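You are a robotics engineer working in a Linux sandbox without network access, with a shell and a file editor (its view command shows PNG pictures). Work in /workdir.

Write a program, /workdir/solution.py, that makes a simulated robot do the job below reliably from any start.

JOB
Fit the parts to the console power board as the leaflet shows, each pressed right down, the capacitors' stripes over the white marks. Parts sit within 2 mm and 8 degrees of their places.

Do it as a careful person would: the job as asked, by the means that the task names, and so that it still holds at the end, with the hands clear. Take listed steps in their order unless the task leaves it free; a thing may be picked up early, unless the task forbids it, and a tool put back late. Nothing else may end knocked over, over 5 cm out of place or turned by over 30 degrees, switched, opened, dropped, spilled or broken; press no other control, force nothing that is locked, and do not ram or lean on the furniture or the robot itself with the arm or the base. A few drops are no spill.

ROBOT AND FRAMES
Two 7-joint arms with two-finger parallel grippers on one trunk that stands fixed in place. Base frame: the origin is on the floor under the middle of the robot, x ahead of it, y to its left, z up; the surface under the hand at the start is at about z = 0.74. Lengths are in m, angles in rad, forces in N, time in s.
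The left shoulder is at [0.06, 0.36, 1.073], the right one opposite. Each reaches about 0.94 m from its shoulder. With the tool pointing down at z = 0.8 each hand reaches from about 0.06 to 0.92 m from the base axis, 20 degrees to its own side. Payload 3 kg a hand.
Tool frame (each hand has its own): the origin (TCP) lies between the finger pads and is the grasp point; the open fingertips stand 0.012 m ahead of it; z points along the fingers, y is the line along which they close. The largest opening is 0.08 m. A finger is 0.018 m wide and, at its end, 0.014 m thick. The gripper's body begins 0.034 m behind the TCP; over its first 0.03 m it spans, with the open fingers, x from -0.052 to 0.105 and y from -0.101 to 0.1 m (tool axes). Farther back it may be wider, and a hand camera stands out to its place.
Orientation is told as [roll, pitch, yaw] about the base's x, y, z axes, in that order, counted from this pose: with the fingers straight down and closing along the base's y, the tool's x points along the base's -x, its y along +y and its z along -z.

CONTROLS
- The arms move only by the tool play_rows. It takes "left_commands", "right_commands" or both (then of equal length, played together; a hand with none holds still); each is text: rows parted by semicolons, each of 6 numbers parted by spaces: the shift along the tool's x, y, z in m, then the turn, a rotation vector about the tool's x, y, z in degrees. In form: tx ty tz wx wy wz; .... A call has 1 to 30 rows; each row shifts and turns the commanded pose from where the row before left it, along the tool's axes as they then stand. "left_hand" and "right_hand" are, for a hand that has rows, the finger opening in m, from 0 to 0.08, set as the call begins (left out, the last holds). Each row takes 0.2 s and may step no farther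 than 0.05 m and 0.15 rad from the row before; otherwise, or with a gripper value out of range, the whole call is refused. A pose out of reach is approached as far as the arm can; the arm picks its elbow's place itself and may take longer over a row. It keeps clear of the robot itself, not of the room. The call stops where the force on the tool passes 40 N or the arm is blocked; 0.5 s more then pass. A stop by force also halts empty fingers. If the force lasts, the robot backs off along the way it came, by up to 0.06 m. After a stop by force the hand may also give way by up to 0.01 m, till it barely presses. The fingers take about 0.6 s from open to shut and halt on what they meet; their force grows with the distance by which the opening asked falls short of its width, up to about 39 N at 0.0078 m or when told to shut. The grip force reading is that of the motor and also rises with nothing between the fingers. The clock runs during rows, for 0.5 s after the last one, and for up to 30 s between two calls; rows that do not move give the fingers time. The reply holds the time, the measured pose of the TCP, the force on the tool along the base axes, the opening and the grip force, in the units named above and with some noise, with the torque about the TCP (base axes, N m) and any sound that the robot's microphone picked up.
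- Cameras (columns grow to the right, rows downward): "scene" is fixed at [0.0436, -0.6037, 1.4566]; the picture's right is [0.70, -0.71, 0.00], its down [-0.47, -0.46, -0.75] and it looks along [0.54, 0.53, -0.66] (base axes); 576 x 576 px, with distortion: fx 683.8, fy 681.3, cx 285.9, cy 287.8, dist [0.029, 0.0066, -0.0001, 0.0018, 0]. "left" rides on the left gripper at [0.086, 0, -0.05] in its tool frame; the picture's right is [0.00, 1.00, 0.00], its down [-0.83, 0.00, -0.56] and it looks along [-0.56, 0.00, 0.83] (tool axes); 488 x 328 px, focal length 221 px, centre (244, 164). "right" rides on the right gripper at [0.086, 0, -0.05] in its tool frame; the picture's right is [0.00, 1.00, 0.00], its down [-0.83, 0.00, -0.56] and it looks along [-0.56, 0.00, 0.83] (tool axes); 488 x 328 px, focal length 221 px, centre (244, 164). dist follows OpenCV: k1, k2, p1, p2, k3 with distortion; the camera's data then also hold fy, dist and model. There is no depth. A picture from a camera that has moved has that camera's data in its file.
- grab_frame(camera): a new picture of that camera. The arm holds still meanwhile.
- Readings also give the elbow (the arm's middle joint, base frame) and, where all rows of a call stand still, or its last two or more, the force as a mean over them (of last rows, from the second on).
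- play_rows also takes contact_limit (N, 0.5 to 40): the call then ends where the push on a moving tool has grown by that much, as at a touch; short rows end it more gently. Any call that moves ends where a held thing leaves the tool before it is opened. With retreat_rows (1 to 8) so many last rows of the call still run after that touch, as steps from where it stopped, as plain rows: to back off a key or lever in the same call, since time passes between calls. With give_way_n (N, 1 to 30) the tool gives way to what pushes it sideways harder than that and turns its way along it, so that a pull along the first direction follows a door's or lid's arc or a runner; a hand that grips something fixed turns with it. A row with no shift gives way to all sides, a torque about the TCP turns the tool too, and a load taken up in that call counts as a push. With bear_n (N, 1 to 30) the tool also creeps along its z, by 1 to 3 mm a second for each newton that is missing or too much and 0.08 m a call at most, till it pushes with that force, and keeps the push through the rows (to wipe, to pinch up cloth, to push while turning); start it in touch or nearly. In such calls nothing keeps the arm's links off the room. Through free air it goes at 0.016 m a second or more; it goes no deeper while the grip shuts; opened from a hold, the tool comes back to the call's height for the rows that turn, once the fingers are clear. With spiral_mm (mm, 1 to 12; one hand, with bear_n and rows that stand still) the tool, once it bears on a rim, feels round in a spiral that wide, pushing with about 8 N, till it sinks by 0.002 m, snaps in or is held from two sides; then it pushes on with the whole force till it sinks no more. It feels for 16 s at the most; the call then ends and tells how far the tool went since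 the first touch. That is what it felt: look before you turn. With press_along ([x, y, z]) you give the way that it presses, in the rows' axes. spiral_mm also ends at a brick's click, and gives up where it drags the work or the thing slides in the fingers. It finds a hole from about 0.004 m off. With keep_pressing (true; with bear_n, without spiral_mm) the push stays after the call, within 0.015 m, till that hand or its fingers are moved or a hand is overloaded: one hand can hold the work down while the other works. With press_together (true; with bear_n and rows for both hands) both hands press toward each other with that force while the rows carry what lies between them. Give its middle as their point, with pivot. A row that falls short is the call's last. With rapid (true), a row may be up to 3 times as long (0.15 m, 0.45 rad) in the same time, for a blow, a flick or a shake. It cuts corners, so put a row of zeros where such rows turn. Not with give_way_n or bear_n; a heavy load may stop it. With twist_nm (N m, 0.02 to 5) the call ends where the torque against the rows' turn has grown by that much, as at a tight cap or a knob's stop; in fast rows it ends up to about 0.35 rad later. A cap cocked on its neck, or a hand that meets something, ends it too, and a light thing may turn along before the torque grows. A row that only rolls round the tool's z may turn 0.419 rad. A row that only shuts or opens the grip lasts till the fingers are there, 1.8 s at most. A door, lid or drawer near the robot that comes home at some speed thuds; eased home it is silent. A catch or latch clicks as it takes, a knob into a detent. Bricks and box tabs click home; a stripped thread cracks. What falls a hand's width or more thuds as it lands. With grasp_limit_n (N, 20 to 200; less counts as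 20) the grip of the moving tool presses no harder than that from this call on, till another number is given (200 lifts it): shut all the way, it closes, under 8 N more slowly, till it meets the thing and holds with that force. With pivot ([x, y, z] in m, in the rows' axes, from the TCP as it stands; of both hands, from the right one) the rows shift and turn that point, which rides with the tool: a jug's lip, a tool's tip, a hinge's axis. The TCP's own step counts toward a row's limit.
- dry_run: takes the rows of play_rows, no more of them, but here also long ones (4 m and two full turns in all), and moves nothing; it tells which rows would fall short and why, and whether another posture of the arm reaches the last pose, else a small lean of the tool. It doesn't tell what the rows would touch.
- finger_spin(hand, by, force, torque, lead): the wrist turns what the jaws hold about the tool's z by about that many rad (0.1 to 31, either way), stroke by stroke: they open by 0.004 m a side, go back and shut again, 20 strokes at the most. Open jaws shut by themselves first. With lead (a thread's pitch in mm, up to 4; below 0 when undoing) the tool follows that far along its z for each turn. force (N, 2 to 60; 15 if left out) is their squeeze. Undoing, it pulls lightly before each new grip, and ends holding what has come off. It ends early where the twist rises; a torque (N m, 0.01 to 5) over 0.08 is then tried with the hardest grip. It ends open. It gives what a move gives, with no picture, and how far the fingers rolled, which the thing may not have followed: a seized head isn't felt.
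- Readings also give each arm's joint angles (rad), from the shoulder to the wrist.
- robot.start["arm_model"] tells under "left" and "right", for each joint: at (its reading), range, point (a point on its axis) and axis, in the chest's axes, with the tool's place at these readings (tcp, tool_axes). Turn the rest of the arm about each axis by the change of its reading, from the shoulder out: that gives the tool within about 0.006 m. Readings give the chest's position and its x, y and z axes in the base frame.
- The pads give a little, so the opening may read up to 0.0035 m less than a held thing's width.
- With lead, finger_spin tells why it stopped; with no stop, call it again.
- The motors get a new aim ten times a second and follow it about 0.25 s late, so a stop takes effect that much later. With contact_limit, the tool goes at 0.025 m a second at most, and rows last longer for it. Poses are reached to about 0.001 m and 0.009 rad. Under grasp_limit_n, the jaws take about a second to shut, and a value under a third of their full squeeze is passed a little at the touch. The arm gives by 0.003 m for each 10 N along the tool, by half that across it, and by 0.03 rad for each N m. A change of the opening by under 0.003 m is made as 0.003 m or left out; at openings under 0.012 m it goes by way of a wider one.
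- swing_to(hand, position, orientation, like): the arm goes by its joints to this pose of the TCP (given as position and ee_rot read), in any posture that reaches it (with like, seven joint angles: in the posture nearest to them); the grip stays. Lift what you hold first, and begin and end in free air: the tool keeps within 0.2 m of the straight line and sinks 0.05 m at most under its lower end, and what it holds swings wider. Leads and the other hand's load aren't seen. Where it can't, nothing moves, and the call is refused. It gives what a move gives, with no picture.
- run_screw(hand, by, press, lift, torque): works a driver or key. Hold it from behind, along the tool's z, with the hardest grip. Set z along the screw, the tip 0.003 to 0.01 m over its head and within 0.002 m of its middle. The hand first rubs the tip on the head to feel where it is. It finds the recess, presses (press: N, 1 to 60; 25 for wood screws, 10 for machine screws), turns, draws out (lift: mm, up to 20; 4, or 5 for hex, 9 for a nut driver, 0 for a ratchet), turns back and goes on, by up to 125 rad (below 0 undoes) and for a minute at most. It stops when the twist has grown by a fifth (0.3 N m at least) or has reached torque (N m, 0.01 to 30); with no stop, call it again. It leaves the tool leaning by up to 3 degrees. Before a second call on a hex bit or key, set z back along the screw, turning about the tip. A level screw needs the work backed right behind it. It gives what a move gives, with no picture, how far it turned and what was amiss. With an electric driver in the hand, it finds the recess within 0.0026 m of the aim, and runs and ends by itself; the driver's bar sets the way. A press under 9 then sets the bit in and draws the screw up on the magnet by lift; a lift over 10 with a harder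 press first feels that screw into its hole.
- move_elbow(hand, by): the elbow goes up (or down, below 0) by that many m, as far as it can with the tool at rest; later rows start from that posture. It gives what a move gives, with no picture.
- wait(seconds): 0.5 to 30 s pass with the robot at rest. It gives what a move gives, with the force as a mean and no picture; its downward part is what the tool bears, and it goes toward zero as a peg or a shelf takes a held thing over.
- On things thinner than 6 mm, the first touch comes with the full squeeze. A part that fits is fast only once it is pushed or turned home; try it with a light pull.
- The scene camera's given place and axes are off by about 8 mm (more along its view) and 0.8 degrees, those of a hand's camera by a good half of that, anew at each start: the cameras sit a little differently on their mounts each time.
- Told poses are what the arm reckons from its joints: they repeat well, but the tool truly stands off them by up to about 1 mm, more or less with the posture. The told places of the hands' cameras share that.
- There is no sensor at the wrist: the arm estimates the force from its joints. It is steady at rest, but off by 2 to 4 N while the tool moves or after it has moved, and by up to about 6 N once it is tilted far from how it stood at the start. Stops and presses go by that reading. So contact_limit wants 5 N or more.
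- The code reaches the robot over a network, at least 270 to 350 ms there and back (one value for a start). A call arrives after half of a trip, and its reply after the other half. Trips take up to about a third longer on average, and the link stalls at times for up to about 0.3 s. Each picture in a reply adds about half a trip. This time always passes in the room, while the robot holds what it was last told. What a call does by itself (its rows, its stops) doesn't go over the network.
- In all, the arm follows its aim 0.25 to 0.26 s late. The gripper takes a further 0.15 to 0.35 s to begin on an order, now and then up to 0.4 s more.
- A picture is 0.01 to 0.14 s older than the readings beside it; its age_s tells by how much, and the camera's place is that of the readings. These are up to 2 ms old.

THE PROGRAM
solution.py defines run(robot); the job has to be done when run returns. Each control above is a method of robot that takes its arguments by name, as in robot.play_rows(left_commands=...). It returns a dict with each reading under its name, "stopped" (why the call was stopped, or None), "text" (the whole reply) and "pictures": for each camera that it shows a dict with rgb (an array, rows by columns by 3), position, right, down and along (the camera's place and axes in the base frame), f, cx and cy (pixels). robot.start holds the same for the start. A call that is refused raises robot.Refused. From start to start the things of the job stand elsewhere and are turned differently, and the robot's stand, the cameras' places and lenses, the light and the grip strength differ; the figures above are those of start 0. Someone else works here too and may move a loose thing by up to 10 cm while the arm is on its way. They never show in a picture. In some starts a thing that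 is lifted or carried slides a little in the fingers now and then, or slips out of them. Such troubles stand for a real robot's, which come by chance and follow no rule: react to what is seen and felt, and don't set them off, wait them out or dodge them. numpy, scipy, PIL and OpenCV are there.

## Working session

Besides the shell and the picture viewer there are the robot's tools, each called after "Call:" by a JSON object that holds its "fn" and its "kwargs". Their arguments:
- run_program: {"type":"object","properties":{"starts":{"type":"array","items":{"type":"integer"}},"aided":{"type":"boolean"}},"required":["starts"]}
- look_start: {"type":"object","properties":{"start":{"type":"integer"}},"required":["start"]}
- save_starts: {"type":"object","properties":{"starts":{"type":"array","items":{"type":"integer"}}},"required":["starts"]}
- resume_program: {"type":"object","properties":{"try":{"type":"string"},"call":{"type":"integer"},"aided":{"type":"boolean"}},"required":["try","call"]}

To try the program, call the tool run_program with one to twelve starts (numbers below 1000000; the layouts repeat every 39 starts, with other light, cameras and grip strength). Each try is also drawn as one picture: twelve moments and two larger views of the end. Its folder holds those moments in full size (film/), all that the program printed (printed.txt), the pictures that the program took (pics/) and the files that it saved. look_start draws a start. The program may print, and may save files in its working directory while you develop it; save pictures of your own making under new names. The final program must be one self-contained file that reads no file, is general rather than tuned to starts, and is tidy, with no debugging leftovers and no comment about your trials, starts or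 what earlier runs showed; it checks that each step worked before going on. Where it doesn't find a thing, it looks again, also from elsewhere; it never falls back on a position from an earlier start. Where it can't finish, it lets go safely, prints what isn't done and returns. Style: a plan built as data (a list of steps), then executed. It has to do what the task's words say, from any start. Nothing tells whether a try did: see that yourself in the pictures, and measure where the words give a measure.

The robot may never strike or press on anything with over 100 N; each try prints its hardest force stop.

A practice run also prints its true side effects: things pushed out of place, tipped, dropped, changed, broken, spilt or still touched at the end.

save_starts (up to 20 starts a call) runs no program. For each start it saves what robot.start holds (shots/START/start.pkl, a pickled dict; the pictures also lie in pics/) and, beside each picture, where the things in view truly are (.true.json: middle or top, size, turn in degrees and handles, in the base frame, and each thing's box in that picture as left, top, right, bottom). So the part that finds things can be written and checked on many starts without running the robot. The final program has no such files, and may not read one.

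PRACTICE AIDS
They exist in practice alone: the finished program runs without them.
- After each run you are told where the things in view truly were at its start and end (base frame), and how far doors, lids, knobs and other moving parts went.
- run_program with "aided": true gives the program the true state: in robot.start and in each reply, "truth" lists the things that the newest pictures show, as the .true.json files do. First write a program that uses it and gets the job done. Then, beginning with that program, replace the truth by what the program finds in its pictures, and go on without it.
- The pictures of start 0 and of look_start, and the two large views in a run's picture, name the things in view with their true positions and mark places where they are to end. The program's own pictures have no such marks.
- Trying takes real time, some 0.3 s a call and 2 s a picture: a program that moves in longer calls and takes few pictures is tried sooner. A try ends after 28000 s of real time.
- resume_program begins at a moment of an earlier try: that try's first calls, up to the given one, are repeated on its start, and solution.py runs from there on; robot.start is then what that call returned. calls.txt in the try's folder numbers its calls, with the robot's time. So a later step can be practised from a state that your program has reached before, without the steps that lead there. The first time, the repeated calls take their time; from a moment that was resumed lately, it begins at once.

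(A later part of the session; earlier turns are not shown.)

```bash
cd /workdir; cat src/65_arms.py
```

```text
# --------------------------------------------------------------------------------------- arms

OPEN = 0.08
TOUCH = 7.0                 # N, the least push that the arms tell from their own noise
GIVE = 0.15 * MM            # by which an arm yields to each newton across its tool, and twice that along it
CAMERA_PLACE = np.array([0.086, 0.0, -0.05])
CAMERA_AXIS = np.array([-0.5625, 0.0, 0.8268])


class Trouble(Exception):
    """A step did not go as planned."""


class NoWay(Trouble):
    """There is no clear path that the arm can follow."""


class Chain:
    """The joints of one arm, to tell beforehand what it can reach."""

    def __init__(self, model, chest):
        self.zero = np.array(model["at"])
        self.low, self.high = np.transpose(model["range"])
        self.low[3] = 0.5
        self.points = apply(chest, model["point"])
        self.axes = np.array(model["axis"]) @ chest[:3, :3].T
        self.axes /= np.linalg.norm(self.axes, axis=1, keepdims=True)
        self.home = chest @ pose(model["tcp"], frame(model["tool_axes"][2], model["tool_axes"][0]))

    def forward(self, joints):
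        """The tool's pose and its Jacobian."""
        R, shift = np.eye(3), np.zeros(3)
        axes, points = np.empty((2, 7, 3))
        for i, angle in enumerate(joints - self.zero):
            axes[i], points[i] = R @ self.axes[i], R @ self.points[i] + shift
            R = R @ cv2.Rodrigues(self.axes[i] * angle)[0]
            shift = points[i] - R @ self.points[i]
        T = pose(shift, R) @ self.home
        return T, np.vstack([np.cross(axes, T[:3, 3] - points).T, axes.T])

    def follow(self, joints, path):
        """The joint angles at the end of a path of poses, or None if the arm cannot follow it."""
        for goal in path:
            for _ in range(8):
                T, J = self.forward(joints)
                error = np.r_[goal[:3, 3] - T[:3, 3], cv2.Rodrigues(goal[:3, :3] @ T[:3, :3].T)[0].ravel()]
                if np.linalg.norm(error) < 4e-3:
                    break
                ease = np.clip(np.minimum(joints - self.low, self.high - joints) / 0.4, 0.15, 1)
                pull = -0.15 * joints * (np.arange(7) == 2)
                step = pull + ease * (J.T @ np.linalg.solve((J * ease) @ J.T + 2e-4 * np.eye(6), error - J @ pull))
                joints = np.clip(joints + step / max(1, np.abs(step).max() / 0.5), self.low + 0.06, self.high - 0.06)
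            else:
                return None
        return joints

    def strain(self, joints):
        """From 0 in an easy posture to about 1 at the end of a joint's range."""
        room = np.minimum(joints - self.low, self.high - joints) / np.r_[np.full(6, 0.5), 0.25]
        return np.sum(np.clip(1 - room, 0, 1) ** 2) + max(0.0, abs(joints[2]) - 0.8)


def yaw_and_lean(T):
    """A tool's orientation as a turn about the vertical (degrees) and a lean (rotation vector)."""
    axis = np.cross(-Z, T[:3, 2])
    lean = axis * np.arctan2(np.linalg.norm(axis), -T[2, 2]) / max(np.linalg.norm(axis), 1e-9)
    level = cv2.Rodrigues(-lean)[0] @ T[:3, :3] @ FINGERS_DOWN
    return np.degrees(np.arctan2(level[1, 0], level[0, 0])), lean


def nearest_turn(angle, near):
    return near + (angle - near + 180) % 360 - 180


def yaw_change(start, goal):
    return nearest_turn(yaw_and_lean(goal)[0] - yaw_and_lean(start)[0], 0)


def straight(start, goal, stride=0.035, twist=7.0):
    """Poses along the straight way to a goal, the start left out."""
    count = int(max(1, np.ceil(distance(start, goal) / stride), np.ceil(angle_between(start, goal) / twist)))
    return [between(start, goal, (i + 1) / count) for i in range(count)]


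def sweep(start, goal, yaw, stride=0.035, twist=7.0):
    """Poses along the straight way to a goal on which the tool turns by that many degrees about the vertical."""
    (first, lean), (_, last_lean) = yaw_and_lean(start), yaw_and_lean(goal)
    turning = np.hypot(yaw, np.degrees(np.linalg.norm(last_lean - lean)))
    count = int(max(1, np.ceil(distance(start, goal) / stride), np.ceil(turning / twist)))
    return [pose(start[:3, 3] + share * (goal[:3, 3] - start[:3, 3]),
                 cv2.Rodrigues(lean + share * (last_lean - lean))[0] @ pointing(first + share * yaw))
            for share in np.arange(1, count + 1) / count]


class Arm:
    """One arm: its newest readings, its aim, its camera's calibration and what it holds."""

    def __init__(self, hand, start):
        self.hand = hand
        self.side = SIDE[hand]
        self.chain = Chain(start["arm_model"][hand], pose(start["chest position"], np.transpose(start["chest axes"])))
        self.park = pose((0.50, 0.45 * self.side, 1.01), pointing())
        self.offset = np.zeros(3)   # of the tool from where the readings put it
        self.card = None
        self.load = None            # the part that it holds, posed in the tool frame
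        self.span = OPEN            # the opening at which the fingers met that part
        self.misses = 0             # moves that went wrong since it took that part
        self.mishaps = []           # poses at which a move went wrong
        self.read(start)
        self.aim = self.tool
        picture = start["pictures"][hand]
        self.eye = inverse(self.tool) @ pose(picture["position"], frame(picture["along"], picture["right"]))
        self.rest = self.chain.follow(self.joints, straight(self.tool, self.park))

    def read(self, reply):
        rotation = Rotation.from_euler("xyz", reply[f"{self.hand}_ee_rot"]).as_matrix() @ FINGERS_DOWN
        self.tool = pose(reply[f"{self.hand}_position"] + self.offset, rotation)
        self.joints = np.array(reply[f"{self.hand}_joint angles"])
        self.opening = reply[f"{self.hand}_opening"]
        self.force = np.array(reply[f"{self.hand}_contact_force"])

    def solids(self):
        """The hand with its load, in the tool frame."""
        hand = HAND_BODY + finger_solids(self.opening)
        return hand + part_solids(self.load.name).at(self.load.pose) if self.load else hand

    def bearing(self, T):
        x, y, _ = T[:3, 3] - self.chain.points[0]
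        return np.degrees(np.arctan2(y, x))

    def ways_round(self, joints, start, goal):
        """The turns about the vertical by which the tool can get to a goal, easiest first: (strain, degrees, joints)."""
        short, ways = yaw_change(start, goal), []
        for yaw in (short, short - np.copysign(360, short)):
            wrist = joints[6] + self.side * np.radians(yaw - self.bearing(goal) + self.bearing(start))
            if self.chain.low[6] - 0.8 < wrist < self.chain.high[6] + 0.8:
                end = self.chain.follow(joints, sweep(start, goal, yaw, 0.12, 25))
                ways += [] if end is None else [(self.chain.strain(end), yaw, end)]
        return sorted(ways, key=lambda way: way[0] + 0.0005 * abs(way[1]))

    def strain_at(self, goal):
        """How awkward a pose is for this arm; infinite if it is out of reach or too far on the other's side."""
        across = -self.side * apply(goal, -0.1 * Z)[1]
        if across > 0.22:
            return np.inf
        joints = self.rest.copy()
        joints[0] -= self.side * np.radians(self.bearing(goal) - self.bearing(self.park))
        ways = self.ways_round(joints, self.chain.forward(joints)[0], goal)
        return ways[0][0] + 2 * max(0.0, across) if ways else np.inf

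    def bad_luck(self, goal):
        """How often something went wrong at about this pose."""
        return sum(distance(T, goal) < 0.075 and angle_between(T, goal) < 11 for T in self.mishaps)

    def rows(self, path):
        """A path from the present aim in the robot's notation."""
        steps = (to_vector(inverse(last) @ goal) for last, goal in zip([self.aim, *path], path))
        text = "; ".join(" ".join(f"{value:.6f}" for value in (*step[:3], *np.degrees(step[3:]))) for step in steps)
        return {f"{self.hand}_commands": text}


class Rig:
    """The robot: moves along lists of poses, works the fingers and takes pictures."""

    def __init__(self, robot):
        self.robot = robot
        self.arms = {hand: Arm(hand, robot.start) for hand in HANDS}
        self.missing = None         # the name of a part that went missing, and where it was last known to be
        self.snapped = False        # a part was heard to snap home

    def other(self, arm):
        return self.arms[OTHER[arm.hand]]

    def take(self, reply):
        self.snapped |= "snap" in reply["text"]
        for arm in self.arms.values():
            arm.read(reply)
            if distance(arm.tool, arm.aim) > 6 * MM or angle_between(arm.tool, arm.aim) > 2.5:
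                arm.aim = arm.tool
        for arm in self.arms.values():
            if arm.load and arm.opening < 0.5 * arm.span:
                self.missing = arm.load.name, arm.tool[:3, 3]
                arm.load, arm.aim = None, arm.tool
                raise Trouble(f"the part slipped out of the {arm.hand} hand")
        return reply

    def play(self, arm, path, opening=None, **options):
        """Send the tool through the poses, one row each, and return the last reply."""
        if opening is not None:
            options[f"{arm.hand}_hand"] = float(np.clip(opening, 0, OPEN))
        for first in range(0, len(path), 30):
            rows, arm.aim = arm.rows(path[first:first + 30]), path[first:first + 30][-1]
            try:
                reply = self.take(self.robot.play_rows(**rows, **options))
            except self.robot.Refused as refusal:
                arm.aim = arm.tool
                raise Trouble(f"the robot refused a move: {refusal}") from refusal
            if reply["stopped"] or "bear_n" in options or arm.aim is arm.tool:
                arm.aim = arm.tool
                break
        return reply

    def can_follow(self, arm, path):
        text = self.robot.dry_run(**arm.rows(path[::-int(np.ceil(len(path) / 30))][::-1]))["text"]
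        if text != "every row is in reach": trace("  dry:", text[text.find("("):][:150])  # DBG
        return "would" not in text

    def unwind(self, arm):
        """Swing an arm that stands in free air into its easy posture at its parking place."""
        if np.abs(arm.joints - arm.rest).max() > 0.35:
            with suppress(self.robot.Refused):
                self.take(self.robot.swing_to(hand=arm.hand, position=list(arm.park[:3, 3]), orientation=[0, 0, 0],
                                              like=list(arm.rest)))
                arm.aim = arm.tool

    def lift_elbow(self, arm, by):
        with suppress(self.robot.Refused):
            self.take(self.robot.move_elbow(hand=arm.hand, by=by))

    def move(self, arm, path, opening=None, **options):
        """Follow a path through free air and make sure that the tool got to its end."""
        reply = self.play(arm, [*path, path[-1]], opening, **options)
        if reply["stopped"]:
            raise Trouble(f"the {arm.hand} arm was stopped: {reply['stopped']}")
        if distance(arm.tool, path[-1]) > 6 * MM or angle_between(arm.tool, path[-1]) > 2.5:
            raise Trouble(f"the {arm.hand} arm fell short of its goal")

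    def slide(self, arm, goal, stride=0.01, **options):
        self.move(arm, straight(arm.aim, goal, stride), **options)

    def settle(self, arm, goal):
        """Take out what friction in the joints has left between the tool and a pose close by."""
        for _ in range(2):
            if distance(arm.tool, goal) > 0.6 * MM or angle_between(arm.tool, goal) > 0.5:
                before = to_vector(inverse(goal) @ arm.tool)  # DBG
                arm.aim = arm.tool
                self.play(arm, [goal])
                trace("    settle", before * [1e3, 1e3, 1e3, 57, 57, 57], to_vector(inverse(goal) @ arm.tool) * [1e3, 1e3, 1e3, 57, 57, 57])  # DBG

    def ease_off(self, arm):
        """Take back a push that the tool has kept up, until it barely presses."""
        for _ in range(3):
            if arm.force[2] > TOUCH:
                self.play(arm, [shifted(arm.tool, 2 * GIVE * arm.force[2] * Z)] * 2)
                trace("    eased", arm.tool[:3, 3] * 1e3, arm.force)  # DBG
                arm.aim = arm.tool

    def grip(self, arm, opening):
        """Set the fingers and wait until they are there."""
        self.play(arm, [arm.aim] * 5, opening)

    def look(self, arm, even_out=True):
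        picture = self.robot.grab_frame(camera=arm.hand)["pictures"][arm.hand]
        view = View(arm.hand, picture["rgb"], np.array([picture["f"], picture["cx"], picture["cy"]]),
                    arm.tool @ arm.eye, arm.tool, arm.opening)
        view.hidden = finger_nearness(view, view.tool, view.opening)
        if arm.card is not None:
            view.colours = balanced(view.rgb, arm.card, even_out)
        return view


def viewpoint(target, away, rotation):
    """The tool pose, so turned, at which its camera looks straight at a point from that far away."""
    return pose(target - rotation @ (CAMERA_PLACE + away * CAMERA_AXIS), rotation)
```

```bash
cd /workdir; cat src/70_bench.py
```

```text
# ---------------------------------------------------------------------------------- the bench

PAD_BOXES = [((x - width / 2, x + width / 2), (y - depth / 2, y + depth / 2), (0, 9)) for (x, y), (width, depth) in PADS]
MAT_BOX, TICKET_BOX = (330, 150, (-8, 0)), ((-319, -241), (143, 148), (0, 47))
TRAY_SOLIDS = sum((solid(*sides) for sides in PAD_BOXES + [MAT_BOX, TICKET_BOX]), solid(900, (-178, 600), (-40, -8)))
TRAY_SHAPE = Shape([face for sides in PAD_BOXES for face in box(*sides, "pad")] + box(*MAT_BOX, "pad", top="mat")
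                   + box(*TICKET_BOX, "other") + box((-462, 500), (-173, 330), (-9, -8), "table"))
BOARD_SOLIDS = solid(119, 69, (-18, 1))
BOARD_SHAPE = Shape(box(112, 63, (-1, 0), "board") + box(121, 71, (-18, -8), "other") + box(116, 66, (-8, -1), "other"))
LEAFLET_LEAN = pose(rotation=turn(X, -20))
LEAFLET_SOLIDS = (solid(210, (0, 6), (0, 282)).at(LEAFLET_LEAN) + solid(210, (0, 193), (0, 8))
                  + solid(210, (-30, 0), (0, 282)).at(pose(193 * MM * Y, turn(X, 20))))
SURE = 40.0                     # the lead from which it is clear which way round a part is
LEAFLET_SHAPE = Shape(prism(0, [(-3, 0), (195, 0), (96, 268)], -212, 212, "other"))


@dataclass(eq=False)
class Part:
    """A part: its kind, and its pose in the frame of the base or of the tool that holds it."""
    name: str
    pose: np.ndarray
    gain: float = 0.0           # the area (mm2) that it explains in a picture
    share: float = 0.0          # the same as a share of its outline
    ripple: float = 0.0         # the share of its outline in which the pictures show a fine pattern
    merit: float = 0.0          # the gain over all pictures, the pins counting fourfold
    end_lead: float = 0.0       # by how much all pictures so far favour it over itself upside down
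    spin_lead: float = 0.0      # and over itself turned about its own axis
    planted: bool = False       # it stands with its pins in the holes of a pad

    @property
    def middle(self):
        return apply(self.pose, KINDS[self.name].middle)

    @property
    def credible(self):
        kind = KINDS[self.name]
        needed = (0.2 if self.planted else 0.45) * kind.distinct
        distinct = self.share + self.ripple > 0.45 if kind.ribbed else self.share > needed
        return distinct and self.gain > 15 and self.ripple > kind.pattern

    @property
    def standing(self):
        """How it compares with other explanations of the same spot; a part is likely to stand on its own pad."""
        return 1.3 * self.gain + 10 if self.planted else self.gain


def fitted_part(part, views, **options):
    """The part at the pose near its present one that fits the pictures best."""
    kind = KINDS[part.name]
    T, areas = fit_shape(kind.shape, part.pose, views, **options)
    gain, cover, ripple = areas.sum(0)
    pins = sum(sign * compare(piece, T, view, steps=False, whole=kind.shape)[0][0]
               for sign, piece in ((1, kind.shape), (-1, kind.body)) for view in views)
    return replace(part, pose=T, gain=gain / max(1, np.count_nonzero(areas[:, 1])), share=gain / max(cover, 1.0),
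                   ripple=ripple / max(cover, 1.0), merit=gain + 3 * pins)


def refined(part, views, **options):
    return fitted_part(part, views, stages=(1, 0.5, 0, 0, 0), **options)


def best_turned(part, rotations, views, **options):
    """The part that fits the pictures best after one of these turns about its middle, told in its own axes."""
    kind = KINDS[part.name]
    poses = [part.pose @ pose(kind.middle - rotation @ kind.middle, rotation) for rotation in rotations]
    if len(poses) > 2:
        poses.sort(key=lambda T: -sum(compare(kind.shape, T, view, 0.7, False)[0][0] for view in views))
    return max((refined(replace(part, pose=T), views, **options) for T in poses[:2]), key=lambda rival: rival.merit)


def best_lying(part, views):
    """The part as it is, or laid level on one of its sides and turned by quarters, as fits the pictures best."""
    kind = KINDS[part.name]
    if kind.round:
        return best_turned(part, [turn(part.pose[2, :3], angle) for angle in range(0, 360, 90)], views)
    level = levelled(part)
    up = level[2, :3]
    spins = [R for R in Rotation.create_group("O").as_matrix() if any(up @ R @ rest[2] > 0.9 for rest in resting_turns(kind))]
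    rivals = [fitted_part(Part(part.name, level @ pose(kind.middle - R @ kind.middle, R)), views, stages=(1,)) for R in spins]
    rivals.sort(key=lambda rival: -rival.merit)
    return max((refined(rival, views) for rival in [part, *rivals[:3]]), key=lambda rival: rival.merit)


def levelled(part):
    """The pose of a part when it is tipped about its middle on to the nearest of its sides."""
    up = part.pose[2, :3]
    side = part.pose[:3, np.argmax(np.abs(up))] * np.sign(up[np.argmax(np.abs(up))])
    tip = Rotation.align_vectors([Z], [side])[0].as_matrix()
    return pose(part.middle - tip @ part.middle, tip) @ part.pose


def best_spun(part, views, **options):
    """The part as it is, or turned about its own axis if the views make up for its lead."""
    kind = KINDS[part.name]
    if kind.either_way:
        return replace(part, spin_lead=np.inf)
    if kind.round:
        part = best_turned(part, [turn(Z, angle) for angle in range(-30, 31, 10)], views, **options)
    rival = best_turned(part, [turn(Z, angle) for angle in (range(60, 301, 15) if kind.round else [180])], views, **options)
    lead = part.merit - rival.merit + min(part.spin_lead, 2 * SURE)
    trace("    spin", round(part.merit), round(rival.merit), round(angle_between(part.pose, rival.pose)), "had", round(min(999, part.spin_lead)), "now", round(lead))  # DBG
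    return replace(part if lead > 0 else rival, spin_lead=abs(lead))


def best_way_round(part, views, **options):
    """The part as it is, or turned in one of the ways that look nearly alike if the views make up for its leads."""
    part = best_spun(part, views, **options)
    flips = [turn(Z, angle) @ turn(X, 180) for angle in range(0, 360, 20 if KINDS[part.name].round else 180)]
    rival = best_turned(part, flips, views, **options)
    lead = part.merit - rival.merit + min(part.end_lead, 2 * SURE)
    trace("    ends", round(part.merit), round(rival.merit), "had", round(min(999, part.end_lead)), "now", round(lead))  # DBG
    if lead > 0:
        return replace(part, end_lead=lead)
    return best_spun(replace(rival, end_lead=-lead, spin_lead=0.0), views, **options)


def align(guess, inner, outer, views, images, reach, swing=4.0):
    """The pose on the table at which the images are highest at `inner` points and lowest at `outer` ones."""
    for step, shift, twist, spin in ((6 * MM, reach, 2.0, swing), (2 * MM, 6 * MM, 0.8, 1.6), (0.7 * MM, 1.4 * MM, 0.25, 0.5)):
        shifts, yaws = (np.arange(-round(limit / unit), round(limit / unit) + 1) * unit
                        for limit, unit in ((shift, step), (spin, twist)))
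        poses = guess @ np.array([pose((x, y, 0), turn(Z, yaw)) for yaw in yaws for x in shifts for y in shifts])
        scores = np.zeros(len(poses))
        for batch in np.array_split(np.arange(len(poses)), len(yaws)):
            sides = [points @ poses[batch, :3, :3].transpose(0, 2, 1) + poses[batch, None, :3, 3] for points in (inner, outer)]
            for view, image in zip(views, images):
                (high, seen), (low, also_seen) = (view.sample(image, points) for points in sides)
                scores[batch] += np.sum(np.tanh(high - low) * (seen & also_seen), 1)
        guess = poses[np.argmax(scores)]
    return guess


class Bench:
    """What is known of the things on the table."""

    def __init__(self, board):
        self.board = board
        self.tray = board @ pose((0, -40 * MM, -BOARD_HEIGHT))
        self.leaflet = board @ pose((0, 118.5 * MM, -BOARD_HEIGHT - MAT_THICKNESS))
        self.leaflet_found = False
        self.loose = []
        self.fitted = []
        self.fumbles = []           # poses of the tool at which it failed to take a part
        self.refuted = []           # kinds and points of parts that a closer look did not bear out

    def seat(self, place):
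        """The pose of the part that belongs on a footprint."""
        return self.board @ pose((*np.array(PLACES[place][1]) * MM, 0))

    def fixtures(self):
        shifts = [0.0] if self.leaflet_found else [-0.12, 0.12]
        solids = (TRAY_SOLIDS.at(self.tray) + BOARD_SOLIDS.at(self.board)
                  + LEAFLET_SOLIDS.at([self.leaflet @ pose(shift * X) for shift in shifts]))
        for place in self.fitted:
            solids += part_solids(PLACES[place][0], False).at(self.seat(place))
        return solids

    def obstacles(self, *but):
        return sum((part_solids(part.name).at(part.pose) for part in self.loose if part not in but), self.fixtures())

    def locate_tray(self, views):
        """The tray, by its dark pads on the green mat."""
        sides = np.array([(1, 0), (-1, 0), (0, 1), (0, -1)])
        inner, outer = (np.array([[*np.add(middle, side * (np.array(size) / 2 + margin)), height]
                                  for middle, size in PADS for side in sides]) * MM
                        for margin, height in ((-2, 9), (2, 0)))
        images = [-2.5 * blurred(view.colours[..., 1], 1.2) for view in views]
        self.tray = align(self.tray, inner, outer, views, images, 0.05)

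    def locate_leaflet(self, views):
        """The leaflet, by its white margin."""
        inner, outer = (apply(LEAFLET_LEAN, np.array(
            [(side * (210 + margin), 0, height) for side in (-1, 1) for height in range(10, 150, 12)]
            + [(along, 0, 2 - margin) for along in range(-200, 201, 25)]) * MM) for margin in (-4, 4))
        images = [6 * np.log(blurred(view.rgb[..., 0] + np.float32(20), 0.8)) for view in views]
        self.leaflet = align(self.leaflet, inner, outer, views, images, 0.11)
        self.leaflet_found = True

    def locate_board(self, views):
        """The board, by the edge of its deep green."""
        edge = [((x, side * 63), (0, side)) for x in range(-100, 101, 10) for side in (1, -1)]
        edge += [((side * 112, y), (side, 0)) for y in range(-50, 51, 6) for side in (1, -1)]
        inner, outer = (np.array([[*np.add(point, np.multiply(out, margin)), 0] for point, out in edge]) * MM
                        for margin in (-3, 3))
        images = [blurred(3 * np.log((view.colours[..., 1] + 0.1) / (view.colours[..., 0] + 0.1)), 1.0) for view in views]
        self.board = align(self.board, inner, outer, views, images, 0.11, 20)

    def track_board(self, view):
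        """Follow the board, which gives a little to every press, by the free footprints in a view.

        Returns False if footprints should show there and none does."""
        marks, expected = [], 0
        for place in PLACES.keys() - self.fitted:
            centre = np.array(PLACES[place][1]) * MM
            half = (np.array(KINDS[PLACES[place][0]].size[:2]) / 2 + 3) * MM
            grid = [[*(centre + half * share), 0] for share in itertools.product((-0.7, 0, 0.7), repeat=2)]
            away = np.linalg.norm(self.seat(place)[:3, 3] - view.camera[:3, 3])
            if away < 0.22 and view.sample(view.ground, apply(self.board, grid))[1].sum() >= 5:
                offset, score = match_print(view, self.board, centre, half, 8 * MM, 0.35 * MM)
                expected += 1
                marks += [(*centre, *offset, 0.25 * MM * (away / 0.12) ** 2)] if score > 0.55 else []
                trace("      mark", place, offset * 1e3, round(score, 2), round(away, 2))  # DBG
        if not marks or len(marks) < expected / 3:
            return not expected
        x, y, dx, dy, spread = np.transpose(sorted(marks))

        def errors(v):
            return np.r_[(v[0] - v[2] * y - dx) / spread, (v[1] + v[2] * x - dy) / spread, v / (4 * MM, 4 * MM, 0.01)]

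        u, v, angle = least_squares(errors, [np.median(dx), np.median(dy), 0], loss="soft_l1", x_scale=(MM, MM, 0.01)).x
        self.board = self.board @ pose((u, v, 0), turn(Z, np.degrees(angle)))
        trace("  board moved", np.array([u * 1e3, v * 1e3, np.degrees(angle)]), len(marks))  # DBG
        return True

    def board_likeness(self, views, point):
        """How alike two views show the board round a point, from -1 to 1; it is low if the board moved between them."""
        steps = np.arange(-45, 46) * MM
        grid = np.array(list(itertools.product(steps, steps, [0]))) + apply(inverse(self.board), point) * (1, 1, 0)
        grid = apply(self.board, grid[np.all(np.abs(grid[:, :2]) < BOARD_HALF - 8 * MM, 1)])
        levels = [np.log(view.colours.mean(-1) + 0.05) for view in views]
        (first, seen), (second, also_seen) = (view.sample(band_pass(level, 1.2, 5), grid) for view, level in zip(views, levels))
        both = seen & also_seen
        return np.corrcoef(np.tanh(10 * first[both]), np.tanh(10 * second[both]))[0, 1] if both.sum() > 100 else 1.0

    def backdrop(self, view):
        """Note in a view what it shows where no loose part lies, and what may hide one."""
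        things = [(TRAY_SHAPE, self.tray), (BOARD_SHAPE, self.board), (LEAFLET_SHAPE, self.leaflet)]
        things += [(KINDS[PLACES[place][0]].shape, self.seat(place)) for place in self.fitted]
        window = (0, 0, *view.rgb.shape[1::-1])
        ground, nearest = np.zeros(view.rgb.shape[:2], np.uint8), np.zeros(view.rgb.shape[:2], np.float32)
        for shape, T in things:
            labels, nearness = draw(shape, inverse(view.camera) @ T, view.lens, window)
            codes = np.array([0] + [GROUNDS.index(name if name in GROUNDS else "other") for name in shape.materials], np.uint8)
            ground, nearest = np.where(nearness > nearest, codes[labels], ground), np.maximum(nearness, nearest)
        flat = np.isin(ground, [GROUNDS.index(name) for name in ("table", "mat", "board")])
        view.hidden = np.maximum(view.hidden, np.where(flat, 0, nearest / (1 + 4 * MM * nearest)))
        view.ground = ground.copy()
        view.ground[(ground == GROUNDS.index("board")) & (print_in_view(view, self.board) > 40)] = GROUNDS.index("other")
        for name, width in (("other", 7), ("pad", 3)):
            code = GROUNDS.index(name)
            view.ground[cv2.dilate((ground == code).astype(np.uint8), np.ones((width, width), np.uint8)) > 0] = code
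        return view

    def levels(self, point, reach):
        """The heights of what a part may rest on within reach of a point."""
        spot = apply(inverse(self.tray), point)[:2]
        inside_mat = min(TRAY_HALF - np.abs(spot))
        inside_board = min(BOARD_HALF - np.abs(apply(inverse(self.board), point)[:2]))
        inside_pad = max(min(np.array(size) * MM / 2 - np.abs(spot - np.array(middle) * MM)) for middle, size in PADS)
        choices = ((-MAT_THICKNESS, inside_mat < reach), (0.0, inside_mat > -reach and inside_board < reach),
                   (PAD_HEIGHT, inside_pad > -reach / 2), (BOARD_HEIGHT, inside_board > -reach))
        return [self.tray[2, 3] + height for height, possible in choices if possible]

    def risk(self, part, shift):
        """The cost of sliding a part that far: it may tip or roll over an edge of the mat or the table."""
        u, v, _ = apply(inverse(self.tray), part.middle + shift)
        if not (abs(u) < 0.42 and -0.135 < v < 0.3):
            return np.inf
        on_mat = part_solids(part.name).at(part.pose).extent(Z)[0] > self.tray[2, 3] - 4 * MM
        return 3.0 * (on_mat and min(TRAY_HALF - np.abs([u, v])) < (16 if KINDS[part.name].round else 8) * MM)

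    def oddities(self, views, centre, half):
        """Points of the table at which the views show something that is not accounted for."""
        step, heights = 2 * MM, (2 * MM, 9 * MM, 16 * MM)
        plain = [GROUNDS.index(name) for name in ("table", "mat", "pad")]
        total = np.zeros((len(heights), *(np.round(2 * half[::-1] / step).astype(int) + 1), 2), np.float32)
        for view in views:
            smooth = blurred(view.colours, 0.7)
            scores = material_scores(smooth, view.ground == GROUNDS.index("pad"))
            ripple = blurred(np.abs(smooth[..., 1] - blurred(smooth[..., 1], 3)), 1.5)
            table, mat = (cv2.erode((view.ground == GROUNDS.index(name)).astype(np.uint8), np.ones((9, 9), np.uint8))
                          for name in ("table", "mat"))
            odd = np.maximum(scores[..., -1] - mat * scores[..., NAMES.index("mat")], table * np.minimum(4 * ripple, 0.6))
            for part in self.loose:
                labels = draw(KINDS[part.name].shape, inverse(view.camera) @ part.pose, view.lens, (0, 0, *odd.shape[::-1]))[0]
                odd[cv2.dilate(labels, np.ones((7, 7), np.uint8)) > 0] = 0
            usable = np.isin(view.ground, plain) & (view.hidden * (view.camera[2, 3] - self.tray[2, 3] - 0.03) < 1)
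            image = np.dstack([odd * usable, usable]).astype(np.float32)
            total += np.array([view.flat(image, self.tray @ pose(height * Z), centre, half, step) for height in heights])
        level = np.max([blurred(layer[..., 0] / np.maximum(layer[..., 1], 0.9), 2) for layer in total], 0)
        rows, columns = np.nonzero((level == cv2.dilate(level, np.ones((13, 13), np.uint8))) & (level > 0.2))
        order = np.argsort(-level[rows, columns])
        spots = np.column_stack([columns, rows])[order] * step + centre - half
        return apply(self.tray, np.column_stack([spots, np.full(len(spots), 8 * MM)]))

    @staticmethod
    def best_views(views, point, count=4):
        """The nearest views that show a point and the space round it."""
        around = point + 12 * MM * np.array([X, Y, -X, -Y]) + 4 * MM * Z
        good = [view for view in views if view.sample(view.ground, around)[1].sum() >= 3]
        return sorted(good, key=lambda view: np.sum((view.camera[:3, 3] - point) ** 2) / (view.camera[2, 3] - point[2]))[:count]

    def planted(self, names, views, point, reach):
        """The parts, each in its likeliest turn, that could stand with their pins in a pad near a point."""
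        parts = []
        for (middle, size), name in itertools.product(PADS, names):
            kind, top = KINDS[name], self.tray @ pose(np.array([*middle, 9]) * MM)
            yaws = [yaw for yaw in range(0, 180 if kind.either_way else 360, 90)
                    if np.allclose(np.roll(size, yaw // 90), np.add(kind.size[:2], 8), atol=0.5)]
            if yaws and np.linalg.norm((top[:3, 3] - point)[:2]) < reach + 5 * MM:
                on_pad = Shape(kind.faces + box(kind.size[0] / 2 + 4, kind.size[1] / 2 + 4, (-9, 0), "black"))
                poses = [fit_shape(on_pad, top @ pose(rotation=turn(Z, yaw)), views, (3, 3, 0.1, 0.1, 0.1, 0.3),
                                   stages=(1.5, 1, 0.5, 0))[0] for yaw in yaws]
                *rivals, best = sorted((fitted_part(Part(name, T), views, stages=()) for T in poses), key=lambda part: part.merit)
                lead = best.merit - rivals[-1].merit if rivals else np.inf
                parts.append(replace(best, end_lead=np.inf, spin_lead=lead, planted=True))
        return parts

    def identify(self, names, views, point, reach):
        """The kinds and poses of parts that explain the views round a point, the best first."""
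        fixed = self.fixtures()
        proposals = [Part(name, T) for _, name, T in propose(names, views, point[:2], reach, self.levels(point, reach))
                     if gaps(part_solids(name, False), T, fixed)[0] > -7 * MM]
        kinds = list(dict.fromkeys(part.name for part in proposals))
        tries = [part for kind, count in zip(kinds, (3, 2, 2, 1) if len(kinds) > 1 else (5,))
                 for part in [part for part in proposals if part.name == kind][:count]]
        rough = sorted((fitted_part(part, views, stages=(1.5, 1.5, 1, 0.5, 0)) for part in tries), key=lambda part: -part.gain)
        lying = [part for part in (refined(part, views) for part in rough[:2]) if part.credible and self.can_rest(part)]
        planted = [part for part in self.planted(names, views, point, reach) if part.credible]
        return sorted(sorted(lying, key=lambda part: part.gain)[-1:] + planted, key=lambda part: -part.standing)

    def can_rest(self, part):
        """Whether a part lies on the fixed things, neither deep inside them nor in the air."""
        fixed = self.fixtures()
        return (gaps(part_solids(part.name, False), part.pose, fixed)[0] > -5 * MM
                and gaps(part_solids(part.name), part.pose, fixed)[0] < 6 * MM)

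    def clashes(self, part):
        """The loose parts that would share their room with this one."""
        body = part_solids(part.name, False)
        return [other for other in self.loose
                if gaps(body, part.pose, part_solids(other.name, False).at(other.pose))[0] < -4 * MM]

    def admit(self, part):
        """Count a part among the loose ones, unless it is doubtful or another explains its place better."""
        if part.credible and all(part.standing > rival.standing for rival in self.clashes(part)):
            self.loose = [other for other in self.loose if other not in self.clashes(part)] + [part]

    def discover(self, views, centre, half):
        """Add the parts that the views show in a region of the tray's frame and that are not yet known."""
        for spot in self.oddities(views, np.asarray(centre), np.asarray(half)):
            near = self.best_views(views, spot)
            if near and all(np.linalg.norm((part.middle - spot)[:2]) > 16 * MM for part in self.loose):
                for part in self.identify(self.wanted(), near, spot, 12 * MM):
                    trace("  spot", spot * 1e3, len(near), part.name, part.middle * 1e3, round(part.gain), round(part.share, 2), part.planted)  # DBG
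                    self.admit(part)

    def comb(self, name, views, centre, half):
        """Try one kind of part all over a region of the tray's frame, also where it would not stand out."""
        found, pitch = [], 0.06
        counts = np.ceil(2 * np.asarray(half) / pitch)
        for offset in itertools.product(*(np.arange(count) - (count - 1) / 2 for count in counts)):
            spot = apply(self.tray, (*(centre + pitch * np.array(offset)), BOARD_HEIGHT + 8 * MM))
            near = self.best_views(views, spot)
            found += self.identify([name], near, spot, pitch / 2) if len(near) > 1 else []
        found = [part for part in found if not self.clashes(part) and not self.is_refuted(part)]
        trace("  combed", [(part.middle * 1e3, round(part.gain), round(part.share, 2)) for part in found])  # DBG
        if found:
            self.admit(max(found, key=lambda part: part.gain))

    def is_refuted(self, part):
        return any(name == part.name and np.linalg.norm(point - part.middle) < 12 * MM for name, point in self.refuted)

    def review(self, views, target):
        """Check the parts round a target against new, close views; return the target as it now lies, or None."""
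        point = target.middle
        self.loose = [part for part in self.loose if part is not target]
        for part in list(self.loose):
            near = self.best_views(views, part.middle)
            if near and np.linalg.norm(part.middle - point) < 0.08:
                fresh = fitted_part(part, near, stages=(1, 0.5, 0) if len(near) > 1 and not part.planted else ())
                self.loose.remove(part)
                self.loose += [fresh] if fresh.credible or (part.planted and fresh.gain > 0) else []
        near = self.best_views(views, point)
        if len(near) > 1:
            kept = fitted_part(Part(target.name, target.pose), near)
            for part in [kept] * int(self.can_rest(kept)) + self.identify(self.wanted(), near, point, 7 * MM):
                self.admit(part)
        self.discover(views, apply(inverse(self.tray), point)[:2], (0.09, 0.09))
        for part in self.candidates(target.name):
            near = self.best_views(views, part.middle)
            if np.linalg.norm(part.middle - point) < 25 * MM and len(near) > 1:
                self.loose.remove(part)
                if not part.planted:
                    part = best_way_round(best_lying(Part(part.name, part.pose), near), near)
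                trace("  review", part.name, part.middle * 1e3, part.pose[2, :3], round(part.gain), round(part.share, 2), part.planted, round(min(part.spin_lead, 999)))  # DBG
                self.loose.append(part)
                return part
        self.refuted.append((target.name, point))
        return None

    def candidates(self, name):
        """The loose parts of a kind, the most convincing first, and no more than there can be."""
        parts = sorted((part for part in self.loose if part.name == name), key=lambda part: -part.share)
        return parts[:sum(kind == name and place not in self.fitted for place, (kind, _) in PLACES.items())]

    def near(self, point, reach=45 * MM):
        """The loose parts that may keep the fingers from a point, the nearest first."""
        parts = sorted((part for name in self.wanted() for part in self.candidates(name)),
                       key=lambda part: np.linalg.norm(part.middle - point))
        return [part for part in parts if np.linalg.norm(part.middle - point) < reach and part.middle[2] > point[2] - 5 * MM]

    def wanted(self):
        """The kinds of the parts that are not yet fitted."""
        return list(dict.fromkeys(kind for place, (kind, _) in PLACES.items() if place not in self.fitted))
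```

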